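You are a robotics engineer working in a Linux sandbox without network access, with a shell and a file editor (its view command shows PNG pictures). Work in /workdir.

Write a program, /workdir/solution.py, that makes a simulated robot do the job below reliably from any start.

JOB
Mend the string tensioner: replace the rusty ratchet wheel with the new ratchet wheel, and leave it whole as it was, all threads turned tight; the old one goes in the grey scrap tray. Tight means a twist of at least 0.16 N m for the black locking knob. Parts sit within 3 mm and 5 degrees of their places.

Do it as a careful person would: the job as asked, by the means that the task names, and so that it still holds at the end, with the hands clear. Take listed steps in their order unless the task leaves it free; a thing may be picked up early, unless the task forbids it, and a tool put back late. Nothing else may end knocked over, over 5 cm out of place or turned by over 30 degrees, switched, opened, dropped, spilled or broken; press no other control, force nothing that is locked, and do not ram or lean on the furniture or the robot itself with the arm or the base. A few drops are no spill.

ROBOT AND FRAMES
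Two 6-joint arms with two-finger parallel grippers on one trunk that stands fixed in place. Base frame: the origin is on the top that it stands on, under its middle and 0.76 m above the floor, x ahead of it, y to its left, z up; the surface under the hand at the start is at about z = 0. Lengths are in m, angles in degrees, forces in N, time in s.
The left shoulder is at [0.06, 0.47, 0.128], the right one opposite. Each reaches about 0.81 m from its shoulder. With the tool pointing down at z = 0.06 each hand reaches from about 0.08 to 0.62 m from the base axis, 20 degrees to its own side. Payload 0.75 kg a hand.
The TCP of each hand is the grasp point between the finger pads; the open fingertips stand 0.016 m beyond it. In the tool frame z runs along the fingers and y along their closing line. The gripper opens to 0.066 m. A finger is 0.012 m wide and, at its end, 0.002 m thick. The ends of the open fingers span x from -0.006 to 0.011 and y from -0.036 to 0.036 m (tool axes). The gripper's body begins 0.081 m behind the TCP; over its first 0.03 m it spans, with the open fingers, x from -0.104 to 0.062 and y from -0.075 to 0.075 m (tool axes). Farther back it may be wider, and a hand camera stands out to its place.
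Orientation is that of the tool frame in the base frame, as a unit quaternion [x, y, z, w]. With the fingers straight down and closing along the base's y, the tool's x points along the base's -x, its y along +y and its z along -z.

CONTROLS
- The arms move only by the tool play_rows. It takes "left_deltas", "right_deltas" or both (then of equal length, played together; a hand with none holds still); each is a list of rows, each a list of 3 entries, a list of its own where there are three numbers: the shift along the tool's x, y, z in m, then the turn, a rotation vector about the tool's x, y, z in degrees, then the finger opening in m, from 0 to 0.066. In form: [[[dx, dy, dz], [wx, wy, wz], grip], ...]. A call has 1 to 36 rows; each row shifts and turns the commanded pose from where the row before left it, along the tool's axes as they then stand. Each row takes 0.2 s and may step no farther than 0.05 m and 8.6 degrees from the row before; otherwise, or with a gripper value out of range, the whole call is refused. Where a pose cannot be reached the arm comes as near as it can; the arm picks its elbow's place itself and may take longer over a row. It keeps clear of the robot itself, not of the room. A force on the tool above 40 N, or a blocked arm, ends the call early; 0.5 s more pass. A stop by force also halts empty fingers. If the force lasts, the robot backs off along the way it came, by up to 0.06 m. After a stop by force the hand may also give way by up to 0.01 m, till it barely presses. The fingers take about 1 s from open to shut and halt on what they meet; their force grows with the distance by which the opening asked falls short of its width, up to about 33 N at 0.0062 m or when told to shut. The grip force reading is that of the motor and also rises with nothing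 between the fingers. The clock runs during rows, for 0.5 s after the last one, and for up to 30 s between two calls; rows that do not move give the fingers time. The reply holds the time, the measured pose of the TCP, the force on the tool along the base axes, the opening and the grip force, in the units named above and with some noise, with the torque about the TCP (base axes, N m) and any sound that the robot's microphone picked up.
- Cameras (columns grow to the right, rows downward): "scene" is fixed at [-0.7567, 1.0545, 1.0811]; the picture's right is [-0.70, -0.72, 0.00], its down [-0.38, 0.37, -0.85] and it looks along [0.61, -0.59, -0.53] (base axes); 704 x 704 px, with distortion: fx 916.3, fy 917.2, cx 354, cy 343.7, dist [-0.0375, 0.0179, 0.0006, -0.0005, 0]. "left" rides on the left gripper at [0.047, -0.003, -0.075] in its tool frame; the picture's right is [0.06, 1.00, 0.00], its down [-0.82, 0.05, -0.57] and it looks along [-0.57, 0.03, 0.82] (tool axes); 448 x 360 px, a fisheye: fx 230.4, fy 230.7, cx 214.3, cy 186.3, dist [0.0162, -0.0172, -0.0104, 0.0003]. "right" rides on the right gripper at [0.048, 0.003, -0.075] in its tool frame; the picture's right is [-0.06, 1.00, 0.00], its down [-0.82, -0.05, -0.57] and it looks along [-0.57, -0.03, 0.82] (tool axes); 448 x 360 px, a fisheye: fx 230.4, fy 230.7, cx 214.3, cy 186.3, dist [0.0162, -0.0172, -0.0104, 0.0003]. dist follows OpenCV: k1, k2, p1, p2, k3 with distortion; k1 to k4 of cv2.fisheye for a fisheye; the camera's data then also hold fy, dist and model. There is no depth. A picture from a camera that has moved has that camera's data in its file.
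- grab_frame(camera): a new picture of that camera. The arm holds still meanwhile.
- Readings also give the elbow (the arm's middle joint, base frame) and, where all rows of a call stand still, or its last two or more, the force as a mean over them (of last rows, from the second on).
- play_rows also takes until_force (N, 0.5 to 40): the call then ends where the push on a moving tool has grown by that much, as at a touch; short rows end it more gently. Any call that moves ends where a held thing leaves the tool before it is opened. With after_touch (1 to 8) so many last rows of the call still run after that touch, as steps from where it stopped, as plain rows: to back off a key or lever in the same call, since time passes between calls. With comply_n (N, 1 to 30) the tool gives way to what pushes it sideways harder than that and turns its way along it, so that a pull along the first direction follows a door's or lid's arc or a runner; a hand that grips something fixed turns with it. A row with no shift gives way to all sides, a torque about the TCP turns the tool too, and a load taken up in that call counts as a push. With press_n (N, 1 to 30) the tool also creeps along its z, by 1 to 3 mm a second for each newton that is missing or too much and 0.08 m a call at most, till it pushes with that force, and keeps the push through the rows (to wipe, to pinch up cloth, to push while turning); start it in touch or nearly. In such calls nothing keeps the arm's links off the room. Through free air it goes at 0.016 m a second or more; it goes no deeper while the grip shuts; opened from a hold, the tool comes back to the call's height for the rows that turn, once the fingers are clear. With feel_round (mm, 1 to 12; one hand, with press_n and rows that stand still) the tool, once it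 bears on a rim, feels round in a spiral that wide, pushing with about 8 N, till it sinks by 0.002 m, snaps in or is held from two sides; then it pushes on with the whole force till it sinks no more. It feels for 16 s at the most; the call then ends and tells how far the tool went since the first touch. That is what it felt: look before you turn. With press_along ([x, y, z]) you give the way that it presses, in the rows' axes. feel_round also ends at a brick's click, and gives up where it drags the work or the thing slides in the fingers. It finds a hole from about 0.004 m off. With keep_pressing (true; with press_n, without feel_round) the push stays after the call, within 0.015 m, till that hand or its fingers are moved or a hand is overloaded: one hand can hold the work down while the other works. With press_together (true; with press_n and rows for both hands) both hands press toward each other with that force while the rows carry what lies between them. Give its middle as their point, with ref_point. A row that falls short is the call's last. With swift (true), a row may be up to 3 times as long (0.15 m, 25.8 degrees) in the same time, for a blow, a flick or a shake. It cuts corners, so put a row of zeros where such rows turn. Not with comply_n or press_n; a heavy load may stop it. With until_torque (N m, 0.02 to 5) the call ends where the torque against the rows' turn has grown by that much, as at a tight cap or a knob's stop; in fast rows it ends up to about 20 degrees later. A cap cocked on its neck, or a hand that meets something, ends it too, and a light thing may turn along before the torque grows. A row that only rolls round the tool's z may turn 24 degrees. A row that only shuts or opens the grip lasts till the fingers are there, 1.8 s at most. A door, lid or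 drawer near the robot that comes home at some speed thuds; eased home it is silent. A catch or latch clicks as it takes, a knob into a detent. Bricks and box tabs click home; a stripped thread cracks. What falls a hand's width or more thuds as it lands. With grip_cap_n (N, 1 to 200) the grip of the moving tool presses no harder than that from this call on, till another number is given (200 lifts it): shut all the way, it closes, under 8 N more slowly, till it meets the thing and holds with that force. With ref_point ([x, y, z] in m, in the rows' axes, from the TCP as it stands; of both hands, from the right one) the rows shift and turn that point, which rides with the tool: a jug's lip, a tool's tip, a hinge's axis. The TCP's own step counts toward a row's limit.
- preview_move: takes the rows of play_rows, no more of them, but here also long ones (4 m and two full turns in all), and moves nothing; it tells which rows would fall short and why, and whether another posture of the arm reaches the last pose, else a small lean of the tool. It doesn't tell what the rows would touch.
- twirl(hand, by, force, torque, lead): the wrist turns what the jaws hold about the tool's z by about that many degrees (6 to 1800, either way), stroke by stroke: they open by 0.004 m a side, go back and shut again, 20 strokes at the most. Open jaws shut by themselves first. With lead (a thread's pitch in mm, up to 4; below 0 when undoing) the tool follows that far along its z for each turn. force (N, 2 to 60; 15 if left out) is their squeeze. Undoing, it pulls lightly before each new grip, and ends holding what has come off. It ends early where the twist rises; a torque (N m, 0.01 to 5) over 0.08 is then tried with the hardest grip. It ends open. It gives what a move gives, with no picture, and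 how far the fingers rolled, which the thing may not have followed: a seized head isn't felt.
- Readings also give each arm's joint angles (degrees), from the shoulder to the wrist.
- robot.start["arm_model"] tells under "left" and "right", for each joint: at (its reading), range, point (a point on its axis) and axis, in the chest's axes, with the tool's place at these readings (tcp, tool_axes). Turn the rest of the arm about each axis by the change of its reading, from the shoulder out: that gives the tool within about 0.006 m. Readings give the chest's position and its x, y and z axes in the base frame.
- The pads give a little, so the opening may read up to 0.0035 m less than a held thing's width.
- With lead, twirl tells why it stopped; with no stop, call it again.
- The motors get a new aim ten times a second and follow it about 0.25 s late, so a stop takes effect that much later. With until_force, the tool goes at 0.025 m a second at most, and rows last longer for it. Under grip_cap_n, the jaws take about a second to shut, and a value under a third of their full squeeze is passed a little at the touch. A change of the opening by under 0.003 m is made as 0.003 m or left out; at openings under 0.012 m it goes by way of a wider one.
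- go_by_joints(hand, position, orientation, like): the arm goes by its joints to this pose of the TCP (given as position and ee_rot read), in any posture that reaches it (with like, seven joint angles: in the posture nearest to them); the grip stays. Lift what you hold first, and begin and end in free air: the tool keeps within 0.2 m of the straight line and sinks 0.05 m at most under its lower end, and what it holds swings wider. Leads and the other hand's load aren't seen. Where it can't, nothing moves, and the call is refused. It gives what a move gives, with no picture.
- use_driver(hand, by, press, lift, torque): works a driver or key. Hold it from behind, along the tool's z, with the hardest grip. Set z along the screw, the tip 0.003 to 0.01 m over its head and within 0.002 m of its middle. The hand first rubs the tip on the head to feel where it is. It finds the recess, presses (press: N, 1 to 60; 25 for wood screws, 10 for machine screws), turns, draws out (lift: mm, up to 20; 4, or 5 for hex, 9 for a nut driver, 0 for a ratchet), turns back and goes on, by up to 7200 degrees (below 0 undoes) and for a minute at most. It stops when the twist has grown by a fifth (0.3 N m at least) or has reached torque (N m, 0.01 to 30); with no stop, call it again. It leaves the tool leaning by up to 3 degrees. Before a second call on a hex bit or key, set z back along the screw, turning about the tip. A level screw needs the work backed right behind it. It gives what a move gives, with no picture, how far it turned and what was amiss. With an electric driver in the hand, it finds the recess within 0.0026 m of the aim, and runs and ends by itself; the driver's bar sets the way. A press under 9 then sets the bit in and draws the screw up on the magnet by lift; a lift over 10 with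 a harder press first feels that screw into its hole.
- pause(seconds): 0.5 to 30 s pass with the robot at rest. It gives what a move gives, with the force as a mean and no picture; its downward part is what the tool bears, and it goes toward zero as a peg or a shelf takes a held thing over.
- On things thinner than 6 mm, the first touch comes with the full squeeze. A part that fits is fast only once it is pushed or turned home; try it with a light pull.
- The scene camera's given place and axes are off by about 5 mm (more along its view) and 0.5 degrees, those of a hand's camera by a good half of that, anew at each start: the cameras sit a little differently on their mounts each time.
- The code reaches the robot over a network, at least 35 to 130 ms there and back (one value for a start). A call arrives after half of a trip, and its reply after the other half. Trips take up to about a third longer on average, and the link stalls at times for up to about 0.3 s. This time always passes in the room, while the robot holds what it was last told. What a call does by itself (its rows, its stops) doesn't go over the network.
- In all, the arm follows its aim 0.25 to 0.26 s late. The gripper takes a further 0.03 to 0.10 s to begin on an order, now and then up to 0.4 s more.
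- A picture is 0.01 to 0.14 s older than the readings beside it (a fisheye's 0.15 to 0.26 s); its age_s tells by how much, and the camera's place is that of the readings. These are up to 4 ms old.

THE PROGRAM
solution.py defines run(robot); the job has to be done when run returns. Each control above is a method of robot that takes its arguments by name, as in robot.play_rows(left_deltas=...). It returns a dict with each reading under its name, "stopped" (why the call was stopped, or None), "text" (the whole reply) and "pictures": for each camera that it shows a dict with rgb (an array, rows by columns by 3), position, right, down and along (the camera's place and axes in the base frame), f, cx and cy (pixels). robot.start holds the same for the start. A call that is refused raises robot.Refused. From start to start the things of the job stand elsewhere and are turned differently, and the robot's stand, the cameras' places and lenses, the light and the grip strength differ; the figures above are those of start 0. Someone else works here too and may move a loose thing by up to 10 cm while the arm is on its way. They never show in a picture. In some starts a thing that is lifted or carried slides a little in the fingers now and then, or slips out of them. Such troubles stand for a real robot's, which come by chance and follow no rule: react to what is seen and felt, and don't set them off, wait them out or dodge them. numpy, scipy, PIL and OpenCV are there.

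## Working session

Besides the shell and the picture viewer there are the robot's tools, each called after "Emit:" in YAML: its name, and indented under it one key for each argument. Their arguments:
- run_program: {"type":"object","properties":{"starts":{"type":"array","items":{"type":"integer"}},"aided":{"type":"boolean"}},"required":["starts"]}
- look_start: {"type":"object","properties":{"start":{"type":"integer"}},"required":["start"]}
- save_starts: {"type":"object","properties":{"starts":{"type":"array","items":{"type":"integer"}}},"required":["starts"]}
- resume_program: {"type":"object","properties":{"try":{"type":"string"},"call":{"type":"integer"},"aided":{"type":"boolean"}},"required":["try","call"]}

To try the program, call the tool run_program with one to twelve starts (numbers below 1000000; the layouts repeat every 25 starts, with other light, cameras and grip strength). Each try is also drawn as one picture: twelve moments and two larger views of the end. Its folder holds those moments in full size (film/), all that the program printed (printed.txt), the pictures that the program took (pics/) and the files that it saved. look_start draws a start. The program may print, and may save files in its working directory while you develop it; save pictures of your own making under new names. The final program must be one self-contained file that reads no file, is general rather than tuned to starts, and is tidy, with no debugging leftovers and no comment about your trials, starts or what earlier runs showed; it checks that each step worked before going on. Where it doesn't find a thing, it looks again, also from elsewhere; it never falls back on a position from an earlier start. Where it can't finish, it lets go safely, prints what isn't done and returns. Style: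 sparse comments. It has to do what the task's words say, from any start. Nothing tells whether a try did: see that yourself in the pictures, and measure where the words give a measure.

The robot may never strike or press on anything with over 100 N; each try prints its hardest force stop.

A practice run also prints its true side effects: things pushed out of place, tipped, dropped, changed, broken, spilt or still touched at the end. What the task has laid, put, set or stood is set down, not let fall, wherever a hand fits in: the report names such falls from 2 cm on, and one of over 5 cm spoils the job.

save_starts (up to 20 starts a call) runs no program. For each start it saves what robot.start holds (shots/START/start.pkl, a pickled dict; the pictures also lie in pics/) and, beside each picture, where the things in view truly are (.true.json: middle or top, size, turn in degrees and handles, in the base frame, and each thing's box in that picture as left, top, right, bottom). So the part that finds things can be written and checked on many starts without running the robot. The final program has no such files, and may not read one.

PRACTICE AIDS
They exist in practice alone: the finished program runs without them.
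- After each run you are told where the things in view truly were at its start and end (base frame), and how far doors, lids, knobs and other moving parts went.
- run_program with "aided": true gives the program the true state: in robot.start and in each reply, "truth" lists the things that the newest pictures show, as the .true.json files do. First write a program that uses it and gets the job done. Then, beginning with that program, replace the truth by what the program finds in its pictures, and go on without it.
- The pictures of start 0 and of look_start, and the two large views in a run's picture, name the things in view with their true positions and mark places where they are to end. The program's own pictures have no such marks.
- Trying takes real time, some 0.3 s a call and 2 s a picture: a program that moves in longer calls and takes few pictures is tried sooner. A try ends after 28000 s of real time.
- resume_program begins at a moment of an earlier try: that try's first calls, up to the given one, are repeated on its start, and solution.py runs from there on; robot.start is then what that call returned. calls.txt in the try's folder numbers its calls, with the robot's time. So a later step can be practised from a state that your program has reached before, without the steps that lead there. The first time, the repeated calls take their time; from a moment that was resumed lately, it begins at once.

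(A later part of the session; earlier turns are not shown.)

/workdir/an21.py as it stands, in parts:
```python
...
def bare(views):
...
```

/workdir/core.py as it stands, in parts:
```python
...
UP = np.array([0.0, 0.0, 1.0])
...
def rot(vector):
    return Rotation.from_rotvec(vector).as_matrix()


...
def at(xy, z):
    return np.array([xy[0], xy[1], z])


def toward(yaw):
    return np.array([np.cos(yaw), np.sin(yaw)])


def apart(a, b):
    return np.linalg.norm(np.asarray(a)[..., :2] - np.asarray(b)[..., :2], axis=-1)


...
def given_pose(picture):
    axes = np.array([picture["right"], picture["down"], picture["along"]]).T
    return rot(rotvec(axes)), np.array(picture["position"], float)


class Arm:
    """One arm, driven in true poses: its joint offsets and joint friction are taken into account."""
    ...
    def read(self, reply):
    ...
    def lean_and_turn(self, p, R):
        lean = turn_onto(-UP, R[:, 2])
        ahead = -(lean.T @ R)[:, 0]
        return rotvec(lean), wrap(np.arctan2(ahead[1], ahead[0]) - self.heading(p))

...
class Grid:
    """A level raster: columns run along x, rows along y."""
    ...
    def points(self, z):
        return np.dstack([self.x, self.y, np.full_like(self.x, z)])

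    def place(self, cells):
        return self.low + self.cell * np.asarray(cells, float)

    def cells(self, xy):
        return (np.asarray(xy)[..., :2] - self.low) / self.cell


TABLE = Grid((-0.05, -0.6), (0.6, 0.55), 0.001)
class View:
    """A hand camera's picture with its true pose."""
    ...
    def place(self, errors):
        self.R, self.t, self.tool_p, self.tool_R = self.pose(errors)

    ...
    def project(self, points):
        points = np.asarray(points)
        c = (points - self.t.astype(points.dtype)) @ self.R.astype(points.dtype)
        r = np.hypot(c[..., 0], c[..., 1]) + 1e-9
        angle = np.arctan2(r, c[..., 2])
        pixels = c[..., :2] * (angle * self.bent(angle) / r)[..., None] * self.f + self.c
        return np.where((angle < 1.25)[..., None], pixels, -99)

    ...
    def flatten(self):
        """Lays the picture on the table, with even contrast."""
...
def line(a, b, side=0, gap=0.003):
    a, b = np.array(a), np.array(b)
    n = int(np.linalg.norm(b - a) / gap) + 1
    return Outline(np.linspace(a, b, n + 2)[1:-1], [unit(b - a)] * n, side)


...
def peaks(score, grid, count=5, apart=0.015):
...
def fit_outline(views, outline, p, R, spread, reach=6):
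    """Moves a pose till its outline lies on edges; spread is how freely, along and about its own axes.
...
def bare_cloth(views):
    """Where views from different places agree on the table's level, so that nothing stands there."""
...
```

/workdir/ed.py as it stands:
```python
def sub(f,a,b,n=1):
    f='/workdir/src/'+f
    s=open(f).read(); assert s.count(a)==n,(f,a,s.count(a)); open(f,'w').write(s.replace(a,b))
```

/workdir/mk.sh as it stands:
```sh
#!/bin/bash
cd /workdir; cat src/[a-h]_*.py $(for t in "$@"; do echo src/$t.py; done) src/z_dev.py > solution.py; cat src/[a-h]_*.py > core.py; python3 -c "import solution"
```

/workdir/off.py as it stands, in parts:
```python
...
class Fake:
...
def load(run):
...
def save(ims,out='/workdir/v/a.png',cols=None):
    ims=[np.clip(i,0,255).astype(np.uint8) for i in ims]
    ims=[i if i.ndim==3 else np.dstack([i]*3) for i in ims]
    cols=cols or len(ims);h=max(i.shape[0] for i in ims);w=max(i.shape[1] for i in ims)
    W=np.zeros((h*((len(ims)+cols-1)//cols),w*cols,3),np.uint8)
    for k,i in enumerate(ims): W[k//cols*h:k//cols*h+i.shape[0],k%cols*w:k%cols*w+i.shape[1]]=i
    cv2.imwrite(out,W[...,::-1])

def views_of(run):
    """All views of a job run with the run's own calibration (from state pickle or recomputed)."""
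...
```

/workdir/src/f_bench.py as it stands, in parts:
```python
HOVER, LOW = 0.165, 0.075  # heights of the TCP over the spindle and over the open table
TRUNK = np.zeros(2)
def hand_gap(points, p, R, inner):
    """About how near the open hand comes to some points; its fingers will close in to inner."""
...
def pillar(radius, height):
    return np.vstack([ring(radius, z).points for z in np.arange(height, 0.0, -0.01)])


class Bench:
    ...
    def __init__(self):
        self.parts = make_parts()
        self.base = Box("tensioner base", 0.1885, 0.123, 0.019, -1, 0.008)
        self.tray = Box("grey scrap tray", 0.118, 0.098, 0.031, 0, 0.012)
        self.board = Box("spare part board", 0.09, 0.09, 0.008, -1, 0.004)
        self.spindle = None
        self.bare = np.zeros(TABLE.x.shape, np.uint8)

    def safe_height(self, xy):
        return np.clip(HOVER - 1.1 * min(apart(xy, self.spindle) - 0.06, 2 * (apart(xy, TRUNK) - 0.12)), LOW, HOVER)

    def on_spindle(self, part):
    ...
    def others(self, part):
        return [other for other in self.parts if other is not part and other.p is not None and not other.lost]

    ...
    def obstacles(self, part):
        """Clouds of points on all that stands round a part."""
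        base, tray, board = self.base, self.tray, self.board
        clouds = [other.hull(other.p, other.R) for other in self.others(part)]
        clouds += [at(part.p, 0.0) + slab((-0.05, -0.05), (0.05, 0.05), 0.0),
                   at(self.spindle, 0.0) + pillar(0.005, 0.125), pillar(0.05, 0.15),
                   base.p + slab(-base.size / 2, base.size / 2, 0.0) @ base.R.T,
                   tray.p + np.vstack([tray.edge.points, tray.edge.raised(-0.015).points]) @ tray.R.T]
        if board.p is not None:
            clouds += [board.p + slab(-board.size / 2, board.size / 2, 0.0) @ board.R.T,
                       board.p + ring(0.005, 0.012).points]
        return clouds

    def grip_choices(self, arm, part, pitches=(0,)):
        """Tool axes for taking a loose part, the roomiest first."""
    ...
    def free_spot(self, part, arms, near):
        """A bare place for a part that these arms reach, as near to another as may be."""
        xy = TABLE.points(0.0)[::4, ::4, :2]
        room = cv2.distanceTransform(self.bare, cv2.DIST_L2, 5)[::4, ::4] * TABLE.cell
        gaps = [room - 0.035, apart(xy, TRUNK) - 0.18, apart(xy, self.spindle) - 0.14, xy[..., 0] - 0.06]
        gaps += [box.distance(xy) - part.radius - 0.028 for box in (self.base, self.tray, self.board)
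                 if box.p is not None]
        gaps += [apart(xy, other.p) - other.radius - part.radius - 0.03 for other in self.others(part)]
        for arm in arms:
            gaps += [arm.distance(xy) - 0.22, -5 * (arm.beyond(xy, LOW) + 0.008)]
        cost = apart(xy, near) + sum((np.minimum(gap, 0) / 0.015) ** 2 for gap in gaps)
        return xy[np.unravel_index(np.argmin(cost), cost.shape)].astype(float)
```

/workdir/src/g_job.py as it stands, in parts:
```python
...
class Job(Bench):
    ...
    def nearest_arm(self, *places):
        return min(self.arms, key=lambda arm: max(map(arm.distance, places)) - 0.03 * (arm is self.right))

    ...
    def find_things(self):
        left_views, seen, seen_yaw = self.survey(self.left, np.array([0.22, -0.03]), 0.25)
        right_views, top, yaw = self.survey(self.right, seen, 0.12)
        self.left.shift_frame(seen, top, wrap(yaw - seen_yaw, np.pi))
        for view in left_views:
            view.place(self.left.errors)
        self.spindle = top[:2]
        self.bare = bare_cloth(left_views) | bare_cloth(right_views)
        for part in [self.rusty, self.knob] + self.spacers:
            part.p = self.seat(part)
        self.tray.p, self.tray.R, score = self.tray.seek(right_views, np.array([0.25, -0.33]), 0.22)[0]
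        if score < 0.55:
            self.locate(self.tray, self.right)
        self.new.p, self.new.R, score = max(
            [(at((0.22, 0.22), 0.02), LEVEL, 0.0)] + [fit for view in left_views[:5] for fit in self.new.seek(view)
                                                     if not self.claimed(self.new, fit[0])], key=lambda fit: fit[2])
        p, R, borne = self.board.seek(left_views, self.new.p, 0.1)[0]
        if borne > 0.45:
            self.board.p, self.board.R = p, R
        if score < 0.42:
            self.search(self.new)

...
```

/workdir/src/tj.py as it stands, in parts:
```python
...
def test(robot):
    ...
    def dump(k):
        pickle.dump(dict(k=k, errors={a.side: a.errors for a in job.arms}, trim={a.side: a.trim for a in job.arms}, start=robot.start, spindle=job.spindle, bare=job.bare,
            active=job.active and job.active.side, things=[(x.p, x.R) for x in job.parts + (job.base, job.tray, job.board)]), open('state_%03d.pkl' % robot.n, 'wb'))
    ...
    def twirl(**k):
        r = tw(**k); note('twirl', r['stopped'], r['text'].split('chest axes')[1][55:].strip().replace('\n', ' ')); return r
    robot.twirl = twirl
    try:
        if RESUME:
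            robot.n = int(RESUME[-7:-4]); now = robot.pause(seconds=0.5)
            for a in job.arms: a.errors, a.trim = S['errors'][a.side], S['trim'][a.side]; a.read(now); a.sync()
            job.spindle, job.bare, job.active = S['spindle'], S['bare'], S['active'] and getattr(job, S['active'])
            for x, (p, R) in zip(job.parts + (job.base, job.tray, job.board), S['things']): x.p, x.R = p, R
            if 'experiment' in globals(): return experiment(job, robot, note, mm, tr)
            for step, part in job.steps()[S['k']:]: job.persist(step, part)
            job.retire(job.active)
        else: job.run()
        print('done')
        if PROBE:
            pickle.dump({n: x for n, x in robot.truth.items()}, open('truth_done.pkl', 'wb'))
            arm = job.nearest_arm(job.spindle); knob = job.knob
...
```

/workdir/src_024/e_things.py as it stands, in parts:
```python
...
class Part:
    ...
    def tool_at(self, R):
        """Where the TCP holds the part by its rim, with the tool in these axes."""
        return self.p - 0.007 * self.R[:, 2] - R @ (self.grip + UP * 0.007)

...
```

View /workdir/v/a.png

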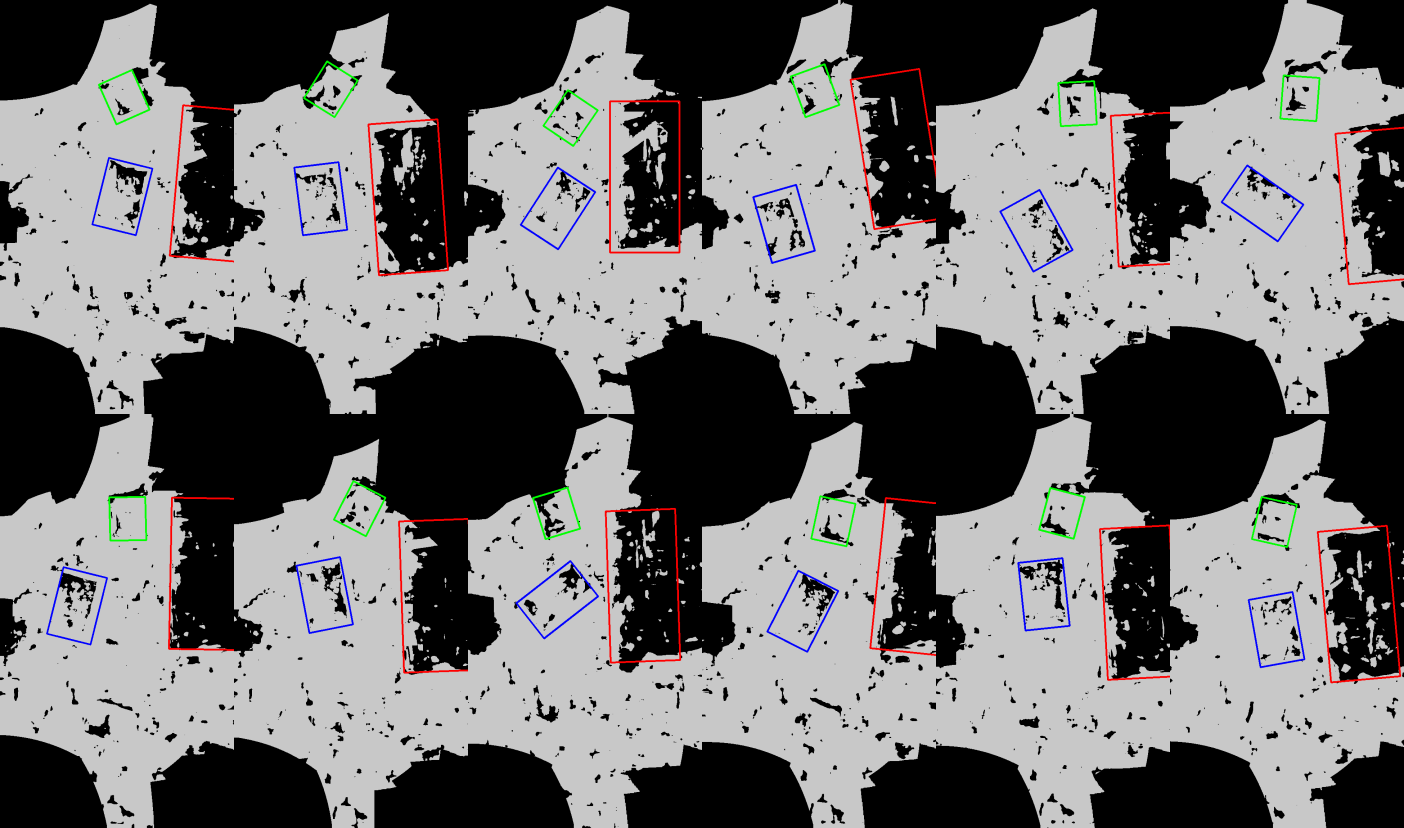

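```bash
cd /workdir && cat > an44.py <<'E'
from off import *
arms,V,st,log=views_of('026_start76')
sc=st['pictures']['scene']['rgb']
ims=[cv2.resize(np.asarray(sc)[130:420,150:510],(448,360))]
for v in [V[3],V[4],V[12],V[13],V[15]]:
    im=v.rgb.copy(); x=v.truth['tensioner leaflet']; c=np.array(x['centre'])+v.off; R=rot(UP*np.radians(x['yaw']))
    for a,b in (([-.21,-.0965,0],[.21,-.0965,0]),([-.21,-.0965,0],[-.21,.0375,.265]),([.21,-.0965,0],[.21,.0375,.265])):
        P=at(c,0)+np.linspace(a,b,40)@R.T
        for u in v.project(P): cv2.circle(im,(int(u[0]),int(u[1])),1,(0,255,0),-1)
    ims.append(im)
save(ims,cols=3)
E
python3 an44.py
```

```text
(no output)
```

View /workdir/v/a.png

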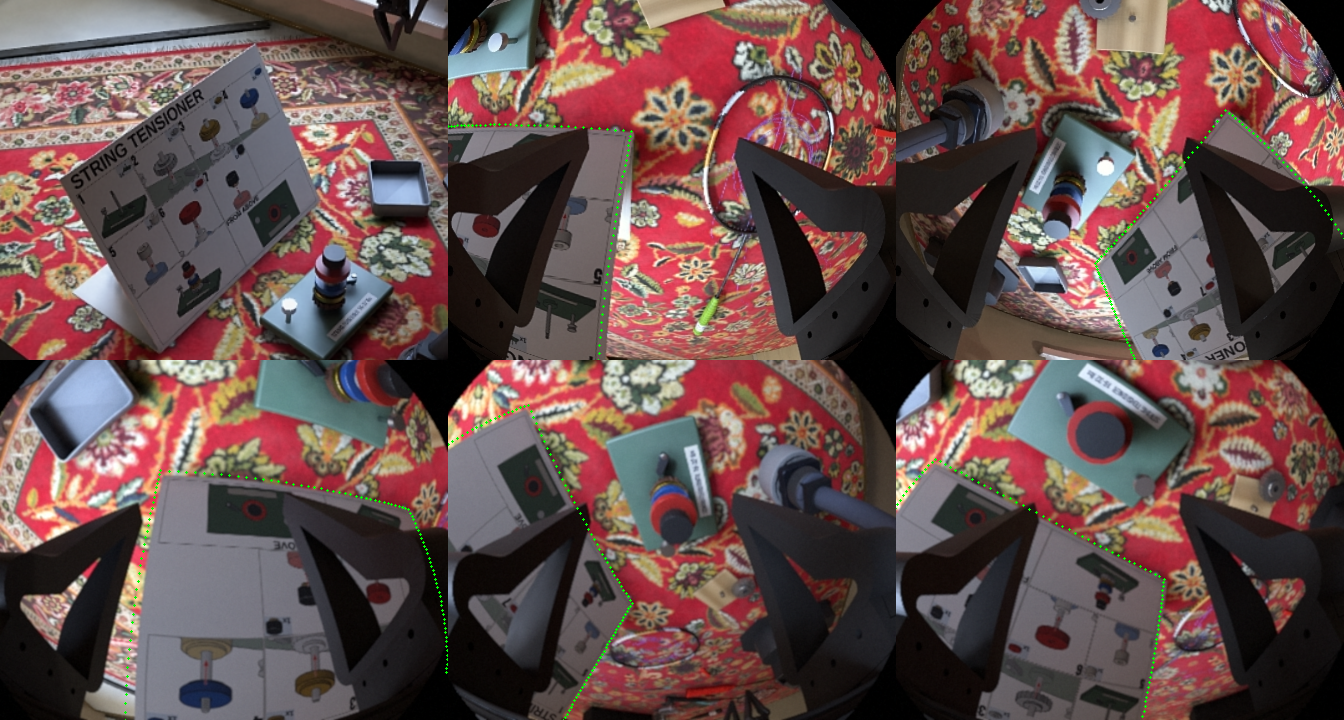

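```bash
cd /workdir && cat > an45.py <<'E'
from off import *
import sys
def find(bare):
    grid = Grid((-0.26, -0.26), (0.261, 0.261), 0.005)
    cloth = cv2.resize(bare.astype(np.float32), None, fx=0.2, fy=0.2, interpolation=cv2.INTER_AREA)
    best=(-9,)
    for yaw in np.radians(np.arange(-30, 31, 2)):
        back, along = np.moveaxis(grid.points(0.0) @ rot(UP * yaw), 2, 0)[:2]
        card = (np.abs(along) < 0.21) & (back > 0.015) & (back < 0.12)
        rim = (np.abs(along) < 0.25) & (back > -0.03) & (back < 0.12) & ~card
        score = cv2.filter2D(cloth, -1, rim / rim.sum() - card / card.sum(), borderType=cv2.BORDER_CONSTANT)
        r,c = np.unravel_index(np.argmax(score), score.shape)
        best=max(best,(score[r,c],tuple(TABLE.place([5*c+2,5*r+2])),yaw))
    return best
for d in sorted(glob.glob('runs/02[2346]_*')):
    f=sorted(glob.glob(d+'/state_*.pkl'))
    if not f: continue
    S=pickle.load(open(f[0],'rb'))
    start,log=pickle.load(open(d+'/log.pkl','rb'))
    T={}
    for r in [start]+[x[2] for x in log[:60]]:
        for x in r.get('truth',[]) or []: T.setdefault(x['name'],x)
    x=T['tensioner leaflet']; yaw=np.radians(x['yaw']+90); foot=np.array(x['centre'][:2])-0.0965*toward(yaw)+S['spindle']-T['tensioner base']['centre'][:2]
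    t=time.time(); s,p,a=find(S['bare'])
    print(d[5:],'%.2f'%s,np.round((np.array(p)-foot)@rot(UP*yaw)[:2,:2]*1000),'%.0f'%np.degrees(a-yaw),'foot',foot,'spindle gap %.3f'%((foot-S['spindle'])@toward(yaw)),'%.2f'%(time.time()-t))
E
python3 an45.py
```

```text
022_start1 0.71 [13.  3.] 2 foot [ 0.33 -0.04] spindle gap 0.146 0.06
022_start10 0.80 [18. -1.] -1 foot [ 0.41 -0.07] spindle gap 0.165 0.07
022_start12 0.69 [11.  1.] 3 foot [ 0.33 -0.08] spindle gap 0.142 0.07
022_start13 0.62 [11. -3.] -2 foot [ 0.46 -0.12] spindle gap 0.266 0.07
022_start14 0.77 [19.  4.] -4 foot [ 0.43 -0.07] spindle gap 0.194 0.06
022_start16 0.62 [12. -3.] -5 foot [ 0.36 -0.21] spindle gap 0.190 0.06
022_start18 0.58 [ 82. 174.] -24 foot [ 0.44 -0.19] spindle gap 0.220 0.06
022_start19 0.75 [17. -9.] -4 foot [ 0.42 -0.03] spindle gap 0.177 0.06
022_start20 0.55 [18. 30.] 2 foot [ 0.45 -0.17] spindle gap 0.201 0.06
022_start21 0.79 [21. -6.] 3 foot [ 0.41 -0.01] spindle gap 0.224 0.06
022_start6 0.63 [13. 37.] 3 foot [ 0.41 -0.15] spindle gap 0.258 0.06
022_start7 0.60 [ 15. -10.] 2 foot [ 0.41 -0.08] spindle gap 0.213 0.06
023_start18 0.59 [ 83. 179.] -24 foot [ 0.44 -0.19] spindle gap 0.220 0.06
023_start23 0.56 [ 14. -17.] -2 foot [ 0.46 -0.13] spindle gap 0.200 0.06
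023_start25 0.65 [18. -2.] -3 foot [ 0.43 -0.1 ] spindle gap 0.145 0.06
023_start27 0.67 [  9. -12.] 0 foot [ 0.35 -0.11] spindle gap 0.145 0.06
023_start28 0.60 [ 13. -22.] 1 foot [ 0.38 -0.17] spindle gap 0.245 0.06
023_start29 0.75 [16.  0.] -1 foot [ 0.45 -0.07] spindle gap 0.224 0.07
023_start33 0.69 [15.  5.] -2 foot [ 0.34 -0.12] spindle gap 0.143 0.07
023_start34 0.54 [ 78. 128.] -28 foot [ 0.45 -0.16] spindle gap 0.197 0.07
023_start40 0.68 [  5. -21.] -4 foot [ 0.3  -0.15] spindle gap 0.103 0.07
023_start46 0.79 [21. -6.] 3 foot [ 0.41 -0.01] spindle gap 0.224 0.08
023_start47 0.64 [14. 23.] 0 foot [ 0.32 -0.15] spindle gap 0.172 0.07
023_start55 0.77 [20. -9.] -1 foot [ 0.44 -0.03] spindle gap 0.220 0.07
024_start18 0.58 [ 82. 174.] -24 foot [ 0.44 -0.19] spindle gap 0.220 0.07
024_start43 0.55 [ 79. 174.] -26 foot [ 0.44 -0.19] spindle gap 0.220 0.07
024_start51 0.71 [8. 7.] 2 foot [ 0.33 -0.04] spindle gap 0.146 0.07
024_start56 0.63 [ 4. 33.] 1 foot [ 0.41 -0.16] spindle gap 0.258 0.07
024_start57 0.60 [ 9. -6.] 6 foot [ 0.41 -0.08] spindle gap 0.213 0.07
024_start60 0.77 [20. -1.] 1 foot [ 0.41 -0.07] spindle gap 0.165 0.07
024_start62 0.70 [ 6. -1.] 3 foot [ 0.33 -0.08] spindle gap 0.142 0.07
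024_start63 0.63 [12. -1.] -2 foot [ 0.46 -0.12] spindle gap 0.266 0.07
024_start64 0.77 [15.  5.] -4 foot [ 0.43 -0.07] spindle gap 0.194 0.07
024_start66 0.61 [18. -8.] -1 foot [ 0.35 -0.21] spindle gap 0.190 0.07
024_start69 0.78 [ 17. -12.] -4 foot [ 0.42 -0.04] spindle gap 0.177 0.07
024_start74 0.61 [ 18. -10.] 0 foot [ 0.41 -0.11] spindle gap 0.245 0.07
026_start75 0.63 [13. -7.] -3 foot [ 0.43 -0.1 ] spindle gap 0.145 0.07
026_start76 0.69 [17. 13.] -2 foot [ 0.33 -0.04] spindle gap 0.146 0.07
026_start77 0.65 [ 13. -12.] 0 foot [ 0.35 -0.11] spindle gap 0.145 0.07
026_start78 0.63 [ 17. -17.] 1 foot [ 0.38 -0.17] spindle gap 0.245 0.07
026_start79 0.74 [17.  5.] -1 foot [ 0.44 -0.07] spindle gap 0.223 0.07
026_start80 0.74 [22. -7.] -1 foot [ 0.44 -0.03] spindle gap 0.219 0.07
026_start81 0.66 [ 7. -3.] 3 foot [ 0.41 -0.15] spindle gap 0.258 0.07
026_start82 0.61 [ 15. -10.] 2 foot [ 0.41 -0.08] spindle gap 0.213 0.07
026_start83 0.69 [12. -0.] -2 foot [ 0.34 -0.12] spindle gap 0.143 0.07
026_start84 0.57 [17. 24.] 4 foot [ 0.45 -0.16] spindle gap 0.197 0.07
026_start85 0.80 [19. -2.] -1 foot [ 0.41 -0.07] spindle gap 0.165 0.07
026_start86 0.71 [9. 3.] 3 foot [ 0.37 -0.06] spindle gap 0.138 0.07
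```

```bash
cd /workdir && cat >> src/e_things.py <<'E'


class Leaflet:
    """The tall card that leans back behind the tensioner. Its pose is that of the middle of its foot."""

    WIDTH, HEIGHT, LEAN = 0.42, 0.265, 0.5

    def __init__(self, bare, views):
        seen = sum(view.flat_seen for view in views) > 1
        cloth = cv2.resize(np.float32(2.0 * bare - seen), None, fx=0.2, fy=0.2, interpolation=cv2.INTER_AREA)
        window, guesses = Grid((-0.26, -0.26), (0.261, 0.261), 0.005).points(0.0), []
        for yaw in np.radians(np.arange(-40, 41, 2)):
            back, along, _ = np.moveaxis(window @ rot(UP * yaw), 2, 0)
            card = (np.abs(along) < self.WIDTH / 2) & (back > 0.025) & (back < 0.13)
            rim = (np.abs(along) < self.WIDTH / 2 + 0.04) & (back > -0.02) & (back < 0.13) & ~card
            score = cv2.filter2D(cloth, -1, rim / rim.sum() - card / card.sum(), borderType=cv2.BORDER_CONSTANT)
            (xy, value), = peaks(score, Grid(TABLE.low + 0.002, TABLE.low + 0.01, 0.005), 1)
            guesses.append((value, tuple(xy), yaw))
        self.score, xy, yaw = max(guesses)
        self.p, self.R = at(xy, 0.0), rot(UP * yaw)
E
./mk.sh tj; cat > an46.py <<'E'
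from off import *
import sys
from multiprocessing import Pool
def one(d):
    f=sorted(glob.glob(d+'/state_*.pkl'))
    if not f: return
    S=pickle.load(open(f[0],'rb'))
    arms,V,st,log=views_of(d[5:])
    n0=int(f[0][-7:-4]); V=[v for v in V if v.n<=n0][:18]
    for v in V: v.flatten()
    T=V[-1].truth
    x=T['tensioner leaflet']; yaw=np.radians(x['yaw']+90); foot=np.array(x['centre'][:2])-0.0965*toward(yaw)+S['spindle']-T['tensioner base']['centre'][:2]
    L=Leaflet(S['bare'],V)
    def err(p,R): return '%s %.0f'%(np.round((p[:2]-foot)@rot(UP*yaw)[:2,:2]*1000),np.degrees(np.arctan2(R[1,0],R[0,0])-yaw))
    a,b,top=np.array([0,-.21,0]),np.array([0,.21,0]),np.array([.134,0,.265])
    o=line(a,b,gap=0.01)+line(b,b+top,gap=0.01)+line(a+top,a,gap=0.01)
    t=time.time()
    p,R,q,s=fit_outline(V,o,L.p,L.R,[0.02,0.02,0,0,0,0.07],reach=16)
    return d[5:],'%.2f'%L.score,err(L.p,L.R),'->',err(p,R),'q %.2f %.2f'%(q,s),'%.2f'%(time.time()-t)
cv2.setNumThreads(1)
with Pool(4) as P:
    for r in P.imap(one,sorted(glob.glob('runs/02[2346]_*'))):
        if r: print(*r)
E
nproc; OMP_NUM_THREADS=1 python3 an46.py
```

```text
2
022_start1 1.42 [3. 2.] 2 -> [3. 4.] 1 q 0.57 0.37 0.07
022_start10 1.60 [ 8. -1.] -1 -> [ 5. -0.] -0 q 0.54 0.31 0.06
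022_start12 1.42 [ 1. -4.] 3 -> [2. 3.] 2 q 0.57 0.35 0.06
022_start13 1.32 [ 1. -3.] 0 -> [ 5. -3.] -0 q 0.63 0.27 0.05
022_start14 1.57 [ 9. -1.] -2 -> [5. 2.] 0 q 0.59 0.32 0.06
022_start16 1.25 [ 2. -8.] -1 -> [ 5. -7.] 0 q 0.56 0.30 0.06
022_start18 1.11 [13. 51.] -4 -> [ 4. 44.] 1 q 0.46 0.28 0.06
022_start19 1.50 [ 7. -8.] -4 -> [ 3. -5.] -2 q 0.58 0.34 0.06
022_start20 1.11 [ 7. 26.] -0 -> [ 1. -4.] -1 q 0.69 0.28 0.08
022_start21 1.57 [11. -5.] 3 -> [5. 4.] 1 q 0.60 0.35 0.06
022_start6 1.36 [ 3. 32.] 5 -> [5. 9.] 0 q 0.56 0.27 0.05
022_start7 1.33 [ 5. -5.] 2 -> [4. 2.] 2 q 0.56 0.29 0.06
Still running in the background as job /tmp/bash_jobs.1000/6437ba4969f4 (pid 7867).
```

```bash
sleep 20; cat /tmp/bash_jobs.1000/6437ba4969f4/stdout | tail -40; ps aux | grep an46 | head; free -m
```

```text
2
022_start1 1.42 [3. 2.] 2 -> [3. 4.] 1 q 0.57 0.37 0.07
022_start10 1.60 [ 8. -1.] -1 -> [ 5. -0.] -0 q 0.54 0.31 0.06
022_start12 1.42 [ 1. -4.] 3 -> [2. 3.] 2 q 0.57 0.35 0.06
022_start13 1.32 [ 1. -3.] 0 -> [ 5. -3.] -0 q 0.63 0.27 0.05
022_start14 1.57 [ 9. -1.] -2 -> [5. 2.] 0 q 0.59 0.32 0.06
022_start16 1.25 [ 2. -8.] -1 -> [ 5. -7.] 0 q 0.56 0.30 0.06
022_start18 1.11 [13. 51.] -4 -> [ 4. 44.] 1 q 0.46 0.28 0.06
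022_start19 1.50 [ 7. -8.] -4 -> [ 3. -5.] -2 q 0.58 0.34 0.06
022_start20 1.11 [ 7. 26.] -0 -> [ 1. -4.] -1 q 0.69 0.28 0.08
022_start21 1.57 [11. -5.] 3 -> [5. 4.] 1 q 0.60 0.35 0.06
022_start6 1.36 [ 3. 32.] 5 -> [5. 9.] 0 q 0.56 0.27 0.05
022_start7 1.33 [ 5. -5.] 2 -> [4. 2.] 2 q 0.56 0.29 0.06
agent     7909  0.0  0.0   4320  2688 ?        S    16:58   0:00 grep an46
               total        used        free      shared  buff/cache   available
Mem:            3984        2995         131          13        1082         989
Swap:              0           0           0
```

```bash
kill -- -$(cat /tmp/bash_jobs.1000/6437ba4969f4/pid); cd /workdir && cat > an46.py <<'E'
from off import *
import sys,gc
out={}
for d in sorted(glob.glob('runs/02[2346]_*')):
    f=sorted(glob.glob(d+'/state_*.pkl'))
    if not f: continue
    S=pickle.load(open(f[0],'rb')); n0=int(f[0][-7:-4])
    st,log=pickle.load(open(d+'/log.pkl','rb')); log=log[:n0]
    arms={h:Arm(Fake(st),h) for h in ('left','right')}
    for h in arms: arms[h].errors=S['errors'][h]
    V=[];T={}
    for name,k,r in log:
        for x in r.get('truth',[]) or []: T[x['name']]=x
        if 'time' in r:
            for a in arms.values(): a.read(r)
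        if name=='grab_frame' and k['camera']!='scene': V.append(View(r['pictures'][k['camera']],arms[k['camera']]))
    V=V[:18]
    for v in V: v.flatten()
    x=T['tensioner leaflet']; yaw=np.radians(x['yaw']+90); foot=np.array(x['centre'][:2])-0.0965*toward(yaw)+S['spindle']-T['tensioner base']['centre'][:2]
    L=Leaflet(S['bare'],V)
    out[d[5:]]=dict(bare=np.packbits(S['bare']),seen=np.packbits(sum(v.flat_seen for v in V)>1),foot=foot,yaw=yaw,spindle=S['spindle'],things=S['things'],errors=S['errors'])
    def err(p,R): return '%s %.0f'%(np.round((p[:2]-foot)@rot(UP*yaw)[:2,:2]*1000),np.degrees(np.arctan2(R[1,0],R[0,0])-yaw))
    print(d[5:],'%.2f'%L.score,err(L.p,L.R),flush=True)
    del V,log,st; gc.collect()
pickle.dump(out,open('v/leaf.pkl','wb'))
E
timeout 550 python3 an46.py
```

```text
022_start1 1.42 [3. 2.] 2
022_start10 1.60 [ 8. -1.] -1
022_start12 1.42 [ 1. -4.] 3
022_start13 1.32 [ 1. -3.] 0
022_start14 1.55 [ 9. -1.] -2
022_start16 1.25 [ 2. -8.] -1
022_start18 1.08 [13. 51.] -4
022_start19 1.50 [ 7. -8.] -4
022_start20 1.12 [ 7. 26.] -0
022_start21 1.57 [11. -5.] 3
022_start6 1.36 [ 3. 32.] 5
022_start7 1.34 [ 5. -5.] 2
023_start18 1.06 [11. -4.] 0
023_start23 1.26 [  4. -16.] -2
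023_start25 1.42 [ 8. -6.] -1
023_start27 1.34 [ -1. -12.] 0
023_start28 1.27 [ 0. -4.] 3
023_start29 1.54 [ 6. -0.] -1
023_start33 1.37 [ 5. -0.] -2
023_start34 1.21 [ 7. 25.] 4
023_start40 1.39 [ -6. -30.] -2
023_start46 1.58 [11. -5.] 3
023_start47 1.37 [ 4. 14.] 0
023_start55 1.55 [ 10. -10.] -1
024_start18 1.09 [11. -4.] 0
024_start43 1.10 [ 7. -4.] 0
024_start51 1.41 [-2.  7.] 2
024_start56 1.36 [-1. 23.] 5
024_start57 1.37 [-1. -6.] 6
024_start60 1.54 [10. -1.] 1
024_start62 1.43 [ 1. -6.] 3
024_start63 1.34 [ 2. -1.] 0
024_start64 1.55 [10. -0.] -2
024_start66 1.23 [ 8. -8.] -1
024_start69 1.57 [  7. -12.] -4
024_start74 1.34 [ -2. -10.] 4
026_start75 1.37 [ 8. -7.] 1
026_start76 1.38 [ 7. 12.] -2
026_start77 1.31 [  3. -12.] 0
026_start78 1.31 [ 5. -4.] 1
026_start79 1.52 [ 7. -1.] -1
026_start80 1.49 [12. -8.] -1
026_start81 1.44 [-3. -3.] 3
026_start82 1.34 [  5. -10.] 2
026_start83 1.38 [ 2. -1.] -2
026_start84 1.30 [ 7. 25.] 4
026_start85 1.60 [10. -2.] -1
026_start86 1.41 [-1.  2.] 3
```

```bash
cd /workdir && python3 - <<'E'
from ed import sub
s=open('src/e_things.py').read()
s=s[:s.index('\n\nclass Leaflet')]+'''

class Leaflet:
    """The tall card that leans back behind the tensioner, known by the cloth it hides."""

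    HALF, HEIGHT, LEAN, MARGIN = 0.21, 0.265, 0.5, 0.03

    def __init__(self, bare, views):
        seen = sum(view.flat_seen for view in views) > 1
        cloth = np.float32(2.0 * bare - seen)[::5, ::5]
        grid = Grid(TABLE.low, TABLE.place(bare.shape[::-1]), 5 * TABLE.cell)
        window, guesses = Grid((-0.26, -0.26), (0.261, 0.261), grid.cell).points(0.0), []
        for yaw in np.radians(np.arange(-40, 41, 2)):
            back, along, _ = np.moveaxis(window @ rot(UP * yaw), 2, 0)
            card = (np.abs(along) < self.HALF) & (back > 0.03) & (back < 0.13)
            rim = (np.abs(along) < self.HALF + 0.04) & (back > -0.015) & (back < 0.13) & ~card
            scores = cv2.filter2D(cloth, -1, rim / rim.sum() - card / card.sum(), borderType=cv2.BORDER_CONSTANT)
            guesses += [(score, tuple(xy), yaw) for xy, score in peaks(scores, grid, 1)]
        _, xy, yaw = max(guesses)
        self.p, self.R = at(xy, 0.0), rot(UP * yaw)  # the middle of its foot; x points back
        half = self.HALF + self.MARGIN
        self.points = self.p + np.array([[self.LEAN * z, y, z] for z in np.arange(0.0, self.HEIGHT, 0.01)
                                         for y in np.arange(-half, half, 0.015)]) @ self.R.T

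    def distance(self, xy):
        back, along = np.moveaxis((np.asarray(xy)[..., :2] - self.p[:2]) @ self.R[:2, :2], -1, 0)
        return np.hypot(np.minimum(back, 0.0), np.maximum(np.abs(along) - self.HALF - self.MARGIN, 0.0))
'''
open('src/e_things.py','w').write(s)
sub('f_bench.py','''        self.spindle = None
''','''        self.spindle, self.leaflet = None, None
''')
sub('f_bench.py','''        return np.clip(HOVER - 1.1 * min(apart(xy, self.spindle) - 0.06, 2 * (apart(xy, TRUNK) - 0.12)), LOW, HOVER)
''','''        """How low the hand may travel and turn at a place."""
        room = min(apart(xy, self.spindle) - 0.06, 2 * (apart(xy, TRUNK) - 0.12), 1.8 * self.leaflet.distance(xy) - 0.04)
        return np.clip(HOVER - 1.1 * room, LOW, HOVER)
''')
sub('f_bench.py','''pillar(0.05, 0.15),
''','''pillar(0.05, 0.15), self.leaflet.points,
''')
sub('f_bench.py','''xy[..., 0] - 0.06]
''','''xy[..., 0] - 0.06,
                self.leaflet.distance(xy) - 0.09]
''')
sub('g_job.py','''        self.bare = bare_cloth(left_views) | bare_cloth(right_views)
''','''        self.bare = bare_cloth(left_views) | bare_cloth(right_views)
        self.leaflet = Leaflet(self.bare, left_views + right_views)
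''')
sub('tj.py',"spindle=job.spindle, bare=job.bare,","spindle=job.spindle, bare=job.bare, leaflet=job.leaflet.__dict__,")
sub('tj.py',"""            for x, (p, R) in zip(job.parts""","""            job.leaflet = Leaflet.__new__(Leaflet); job.leaflet.__dict__ = S['leaflet']
            for x, (p, R) in zip(job.parts""")
E
./mk.sh tj; cat > an47.py <<'E'
from off import *
D=pickle.load(open('v/leaf.pkl','rb'))
st=pickle.load(open('shots/1/start.pkl','rb'))
class Vw: pass
tiles=[];seenl=set()
for name,S in D.items():
    lay=int(name.split('start')[1])%25
    if lay in seenl: continue
    seenl.add(lay)
    st=pickle.load(open('runs/%s/state_%s'%(name,sorted(glob.glob('runs/%s/state_*'%name))[0].split('state_')[1]),'rb'))['start']
    job=Job(Fake(st))
    for a in job.arms: a.errors=S['errors'][a.side]
    un=lambda b: np.unpackbits(b)[:TABLE.x.size].reshape(TABLE.x.shape)
    job.bare=un(S['bare']); v=Vw(); v.flat_seen=2*un(S['seen']); job.spindle=S['spindle']
    for x,(p,R) in zip(job.parts+(job.base,job.tray,job.board),S['things']): x.p,x.R=p,R
    job.leaflet=L=Leaflet(job.bare,[v])
    TL=S['foot']; RT=rot(UP*S['yaw'])
    true=at(TL,0)+np.array([[0.5*z,y,z] for z in np.arange(0,.265,.005) for y in np.arange(-.21,.211,.01)])@RT.T
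    arm=job.nearest_arm(job.spindle); out=[]
    im=np.dstack([job.bare*120+60]*3).astype(np.uint8).copy()
    for part in [job.knob]+job.spacers[::-1]:
        spot=at(job.free_spot(part,[arm],(0.12,0.22*np.sign(arm.foot[1]))),0)
        part.p=spot+UP*part.height
        R=job.grip_choices(arm,part)[0]
        gaps=[hand_gap(c,part.tool_at(R),R,part.radius-.002) for c in job.obstacles(part)]
        out.append('%d/%d/%d'%(1000*hand_gap(true,part.tool_at(R),R,part.radius),1000*min(np.delete(gaps,[len(job.others(part))])),np.degrees(arm.lean_and_turn(part.p,R)[1])))
        cv2.circle(im,tuple(TABLE.cells(spot).astype(int).tolist()),int(part.radius*1000),(255,200,0),-1)
    for b,c in ((job.base,(0,0,255)),(job.tray,(0,255,0)),(job.board,(255,0,255))):
        if b.p is not None: cv2.polylines(im,[TABLE.cells(b.p[:2]+(np.array([[1,1],[1,-1],[-1,-1],[-1,1]])*b.size/2)@b.R[:2,:2].T).astype(np.int32)],True,c,4)
    for q in L.points[:32]: cv2.circle(im,tuple(TABLE.cells(q).astype(int).tolist()),4,(255,0,0),-1)
    print(name,arm.side,np.round((L.p[:2]-TL)@RT[:2,:2]*1000),*out)
    tiles.append(cv2.resize(im[80:900],None,fx=0.3,fy=0.3,interpolation=cv2.INTER_AREA))
save(tiles,cols=7)
E
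python3 an47.py
```

```text
022_start1 right [-5.  5.] 97/37/0 44/28/75 14/9/-22 58/30/-15 58/40/0
022_start10 right [ 1. -3.] 147/47/-7 200/38/15 103/16/37 94/26/52 125/22/-7
022_start12 right [-1. -1.] 76/11/-14 30/23/14 60/23/59 132/29/-75 26/26/-22
022_start13 right [-1. -5.] 188/44/-7 113/26/-7 205/25/-29 83/29/60 108/28/-37
022_start14 left [ 2. -3.] 194/31/29 162/34/7 272/30/75 90/27/-59 25/26/-37
022_start16 right [-5. -5.] 87/31/15 25/21/0 107/16/-22 37/30/0 39/28/-22
022_start18 right [-1. -5.] 236/25/0 14/12/-90 262/31/0 116/18/45 18/19/29
022_start19 left [ -0. -15.] 145/41/0 139/41/7 236/27/75 123/32/-15 16/18/-29
022_start20 right [ 1. 31.] 186/59/0 128/25/-7 223/26/75 147/28/37 112/24/-15
022_start21 right [ 9. -7.] 164/49/0 235/32/14 128/16/-7 97/31/45 141/26/-45
022_start6 right [-4. 30.] 162/46/0 205/21/22 103/20/45 110/21/-45 55/17/22
022_start7 right [ 3. -7.] 144/34/-7 203/17/14 135/26/45 33/23/67 138/28/0
023_start23 right [ -3. -18.] 204/46/0 228/29/22 192/26/37 94/32/7 143/23/-14
023_start25 right [ 6. -8.] 180/60/0 122/33/-22 228/30/75 144/26/37 139/16/67
023_start27 right [ -3. -14.] 109/31/37 96/19/52 94/12/15 81/54/0 37/16/0
023_start28 left [-2. -2.] 274/26/37 203/28/-30 265/24/-29 78/17/0 173/34/15
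023_start29 left [ 4. -2.] 168/28/22 267/33/-14 160/15/82 189/25/-22 59/23/-52
023_start33 right [-2.  3.] 81/25/52 127/27/37 48/9/22 39/22/-22 57/40/-7
023_start34 right [ 4. 23.] 187/55/0 225/26/22 194/26/37 118/26/-29 145/23/37
023_start40 left [-13. -27.] 54/19/22 134/29/29 39/25/29 11/20/37 105/36/15
023_start47 right [-3. 13.] 89/16/52 55/44/-7 67/26/0 43/34/15 43/27/112
023_start55 right [  8. -12.] 204/57/0 200/23/22 167/28/45 111/27/22 107/14/-82
024_start74 right [ -4. -12.] 154/23/0 221/26/75 120/32/-45 42/24/67 23/23/45
026_start86 right [-3. -0.] 165/28/0 99/27/22 129/27/30 21/24/0 49/27/7
```

View /workdir/v/a.png

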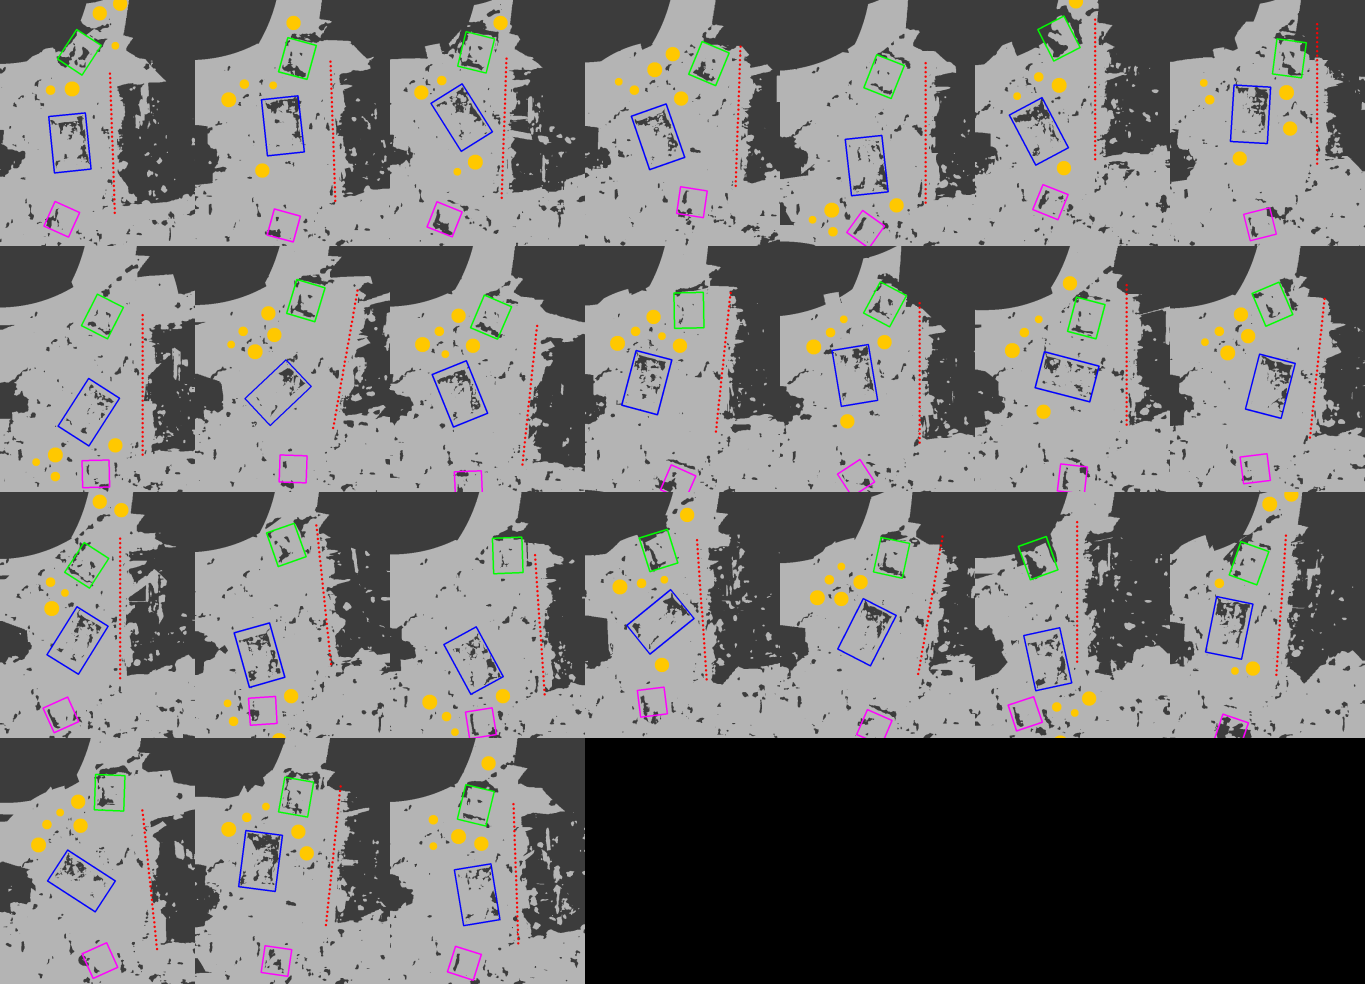

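```bash
cd /workdir && cat > an48.py <<'E'
from off import *
ims=[]
for s in (1,4,8,15):
    st=pickle.load(open('shots/%d/start.pkl'%s,'rb')); P=st['pictures']['scene']; im=np.asarray(P['rgb']).copy()
    R,t=given_pose(P)
    def pr(p):
        c=(np.array(p)-t)@R; return (int(c[0]/c[2]*P['f']+P['cx']),int(c[1]/c[2]*P['f']+P['cy']))
    for y in (-0.5,-0.6,-0.7):
        cv2.line(im,pr([0,y,0]),pr([0.55,y,0]),(0,255,0),1)
    for x in (0.2,0.3,0.4,0.5): cv2.line(im,pr([x,-0.4,0]),pr([x,-0.7,0]),(0,255,255),1)
    ims.append(cv2.resize(im[20:370,300:704],None,fx=1.5,fy=1.5))
save(ims,cols=2)
E
python3 an48.py
```

```text
(no output)
```

View /workdir/v/a.png

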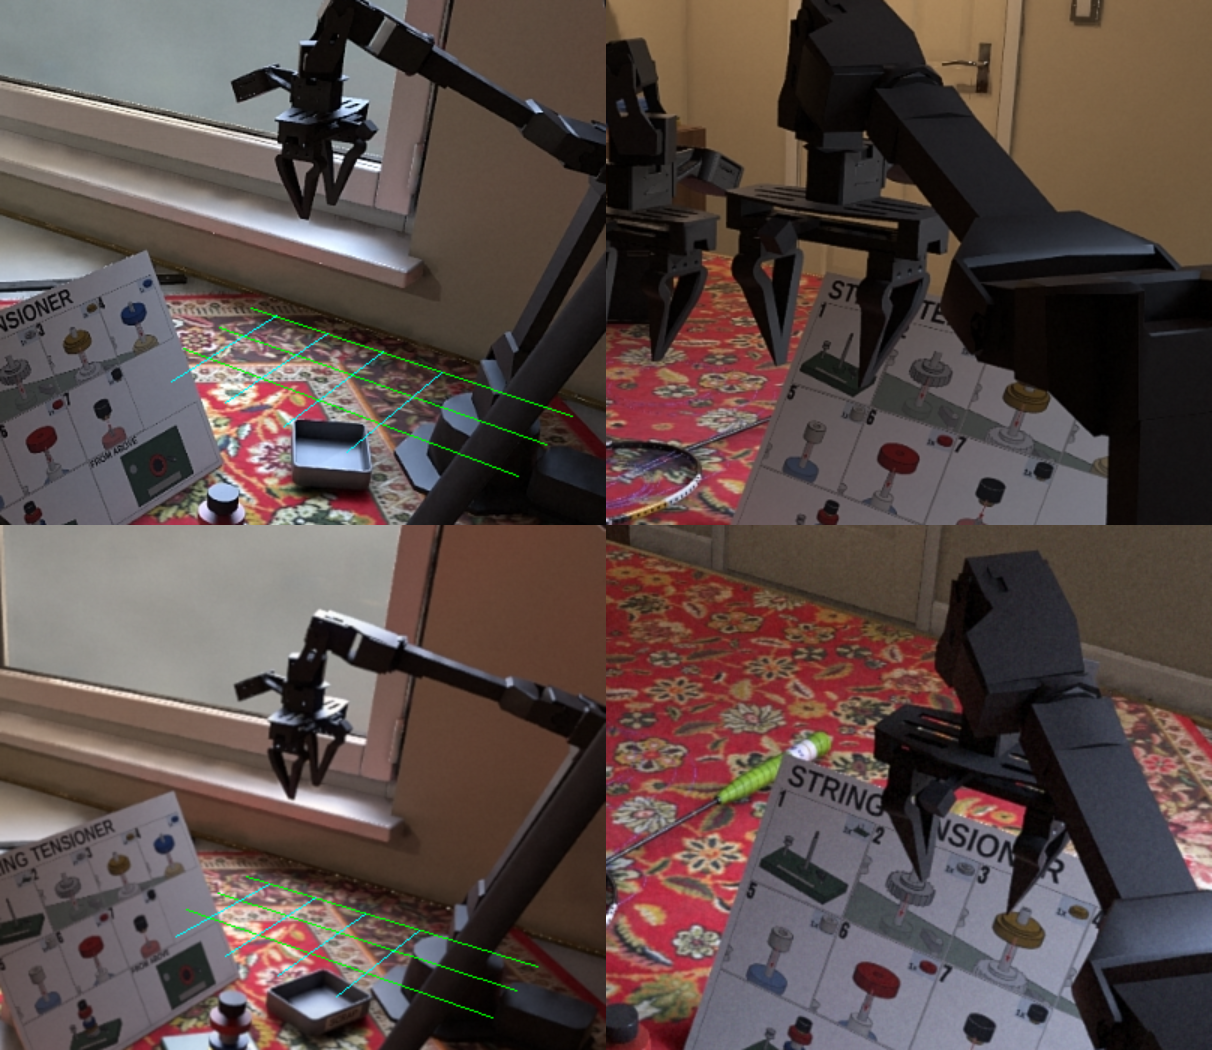

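```bash
cd /workdir && python3 - <<'E'
from ed import sub
sub('f_bench.py','''        gaps = [room - 0.035, apart(xy, TRUNK) - 0.18, apart(xy, self.spindle) - 0.14, xy[..., 0] - 0.06,
                self.leaflet.distance(xy) - 0.09]
''','''        gaps = [room - 0.035, xy[..., 0] - 0.06, 0.47 - np.abs(xy[..., 1]), apart(xy, TRUNK) - 0.18,
                apart(xy, self.spindle) - 0.14, self.leaflet.distance(xy) - 0.085]
''')
E
./mk.sh tj; python3 an47.py
```

```text
022_start1 right [-5.  5.] 97/37/0 44/28/75 16/6/-22 58/31/-22 163/15/75
022_start10 right [ 1. -3.] 147/47/-7 200/38/15 103/16/37 94/26/52 125/22/-7
022_start12 right [-1. -1.] 76/11/-14 25/21/7 59/25/60 132/29/-75 26/26/-22
022_start13 right [-1. -5.] 188/44/-7 113/26/-7 205/25/-29 83/29/60 108/28/-37
022_start14 left [ 2. -3.] 194/31/29 162/34/7 272/30/75 90/27/-59 25/26/-37
022_start16 right [-5. -5.] 87/31/15 25/21/0 107/16/-22 37/30/0 19/14/37
022_start18 right [-1. -5.] 236/25/0 14/12/-90 262/31/0 116/18/45 15/18/29
022_start19 left [ -0. -15.] 145/41/0 139/41/7 236/27/75 123/32/-15 16/18/-29
022_start20 right [ 1. 31.] 186/59/0 128/25/-7 223/26/75 147/28/37 112/24/-15
022_start21 right [ 9. -7.] 164/49/0 235/32/14 128/16/-7 97/31/45 141/26/-45
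022_start6 right [-4. 30.] 162/46/0 205/21/22 103/20/45 110/21/-45 55/17/22
022_start7 right [ 3. -7.] 144/34/-7 203/17/14 135/26/45 33/23/67 138/28/0
023_start23 right [ -3. -18.] 204/46/0 228/29/22 192/26/37 94/32/7 143/23/-14
023_start25 right [ 6. -8.] 180/60/0 122/33/-22 228/30/75 144/26/37 139/16/67
023_start27 right [ -3. -14.] 109/31/37 96/19/52 94/12/15 31/14/-7 74/37/-7
023_start28 left [-2. -2.] 274/26/37 203/28/-30 265/24/-29 78/17/0 173/34/15
023_start29 left [ 4. -2.] 168/28/22 267/33/-14 160/15/82 189/25/-22 59/23/-52
023_start33 right [-2.  3.] 81/25/52 127/27/37 48/9/22 35/20/-30 57/40/-7
023_start34 right [ 4. 23.] 187/55/0 225/26/22 194/26/37 118/26/-29 145/23/37
023_start40 left [-13. -27.] 54/19/22 134/29/29 39/25/29 11/20/37 105/36/15
023_start47 right [-3. 13.] 89/16/52 71/28/-7 15/14/-67 44/28/-82 52/36/-7
023_start55 right [  8. -12.] 204/57/0 200/23/22 167/28/45 111/27/22 107/14/-82
024_start74 right [ -4. -12.] 154/23/0 221/26/75 120/32/-45 42/24/67 23/23/45
026_start86 right [-3. -0.] 165/28/0 99/27/22 129/27/30 21/24/0 49/27/7
```

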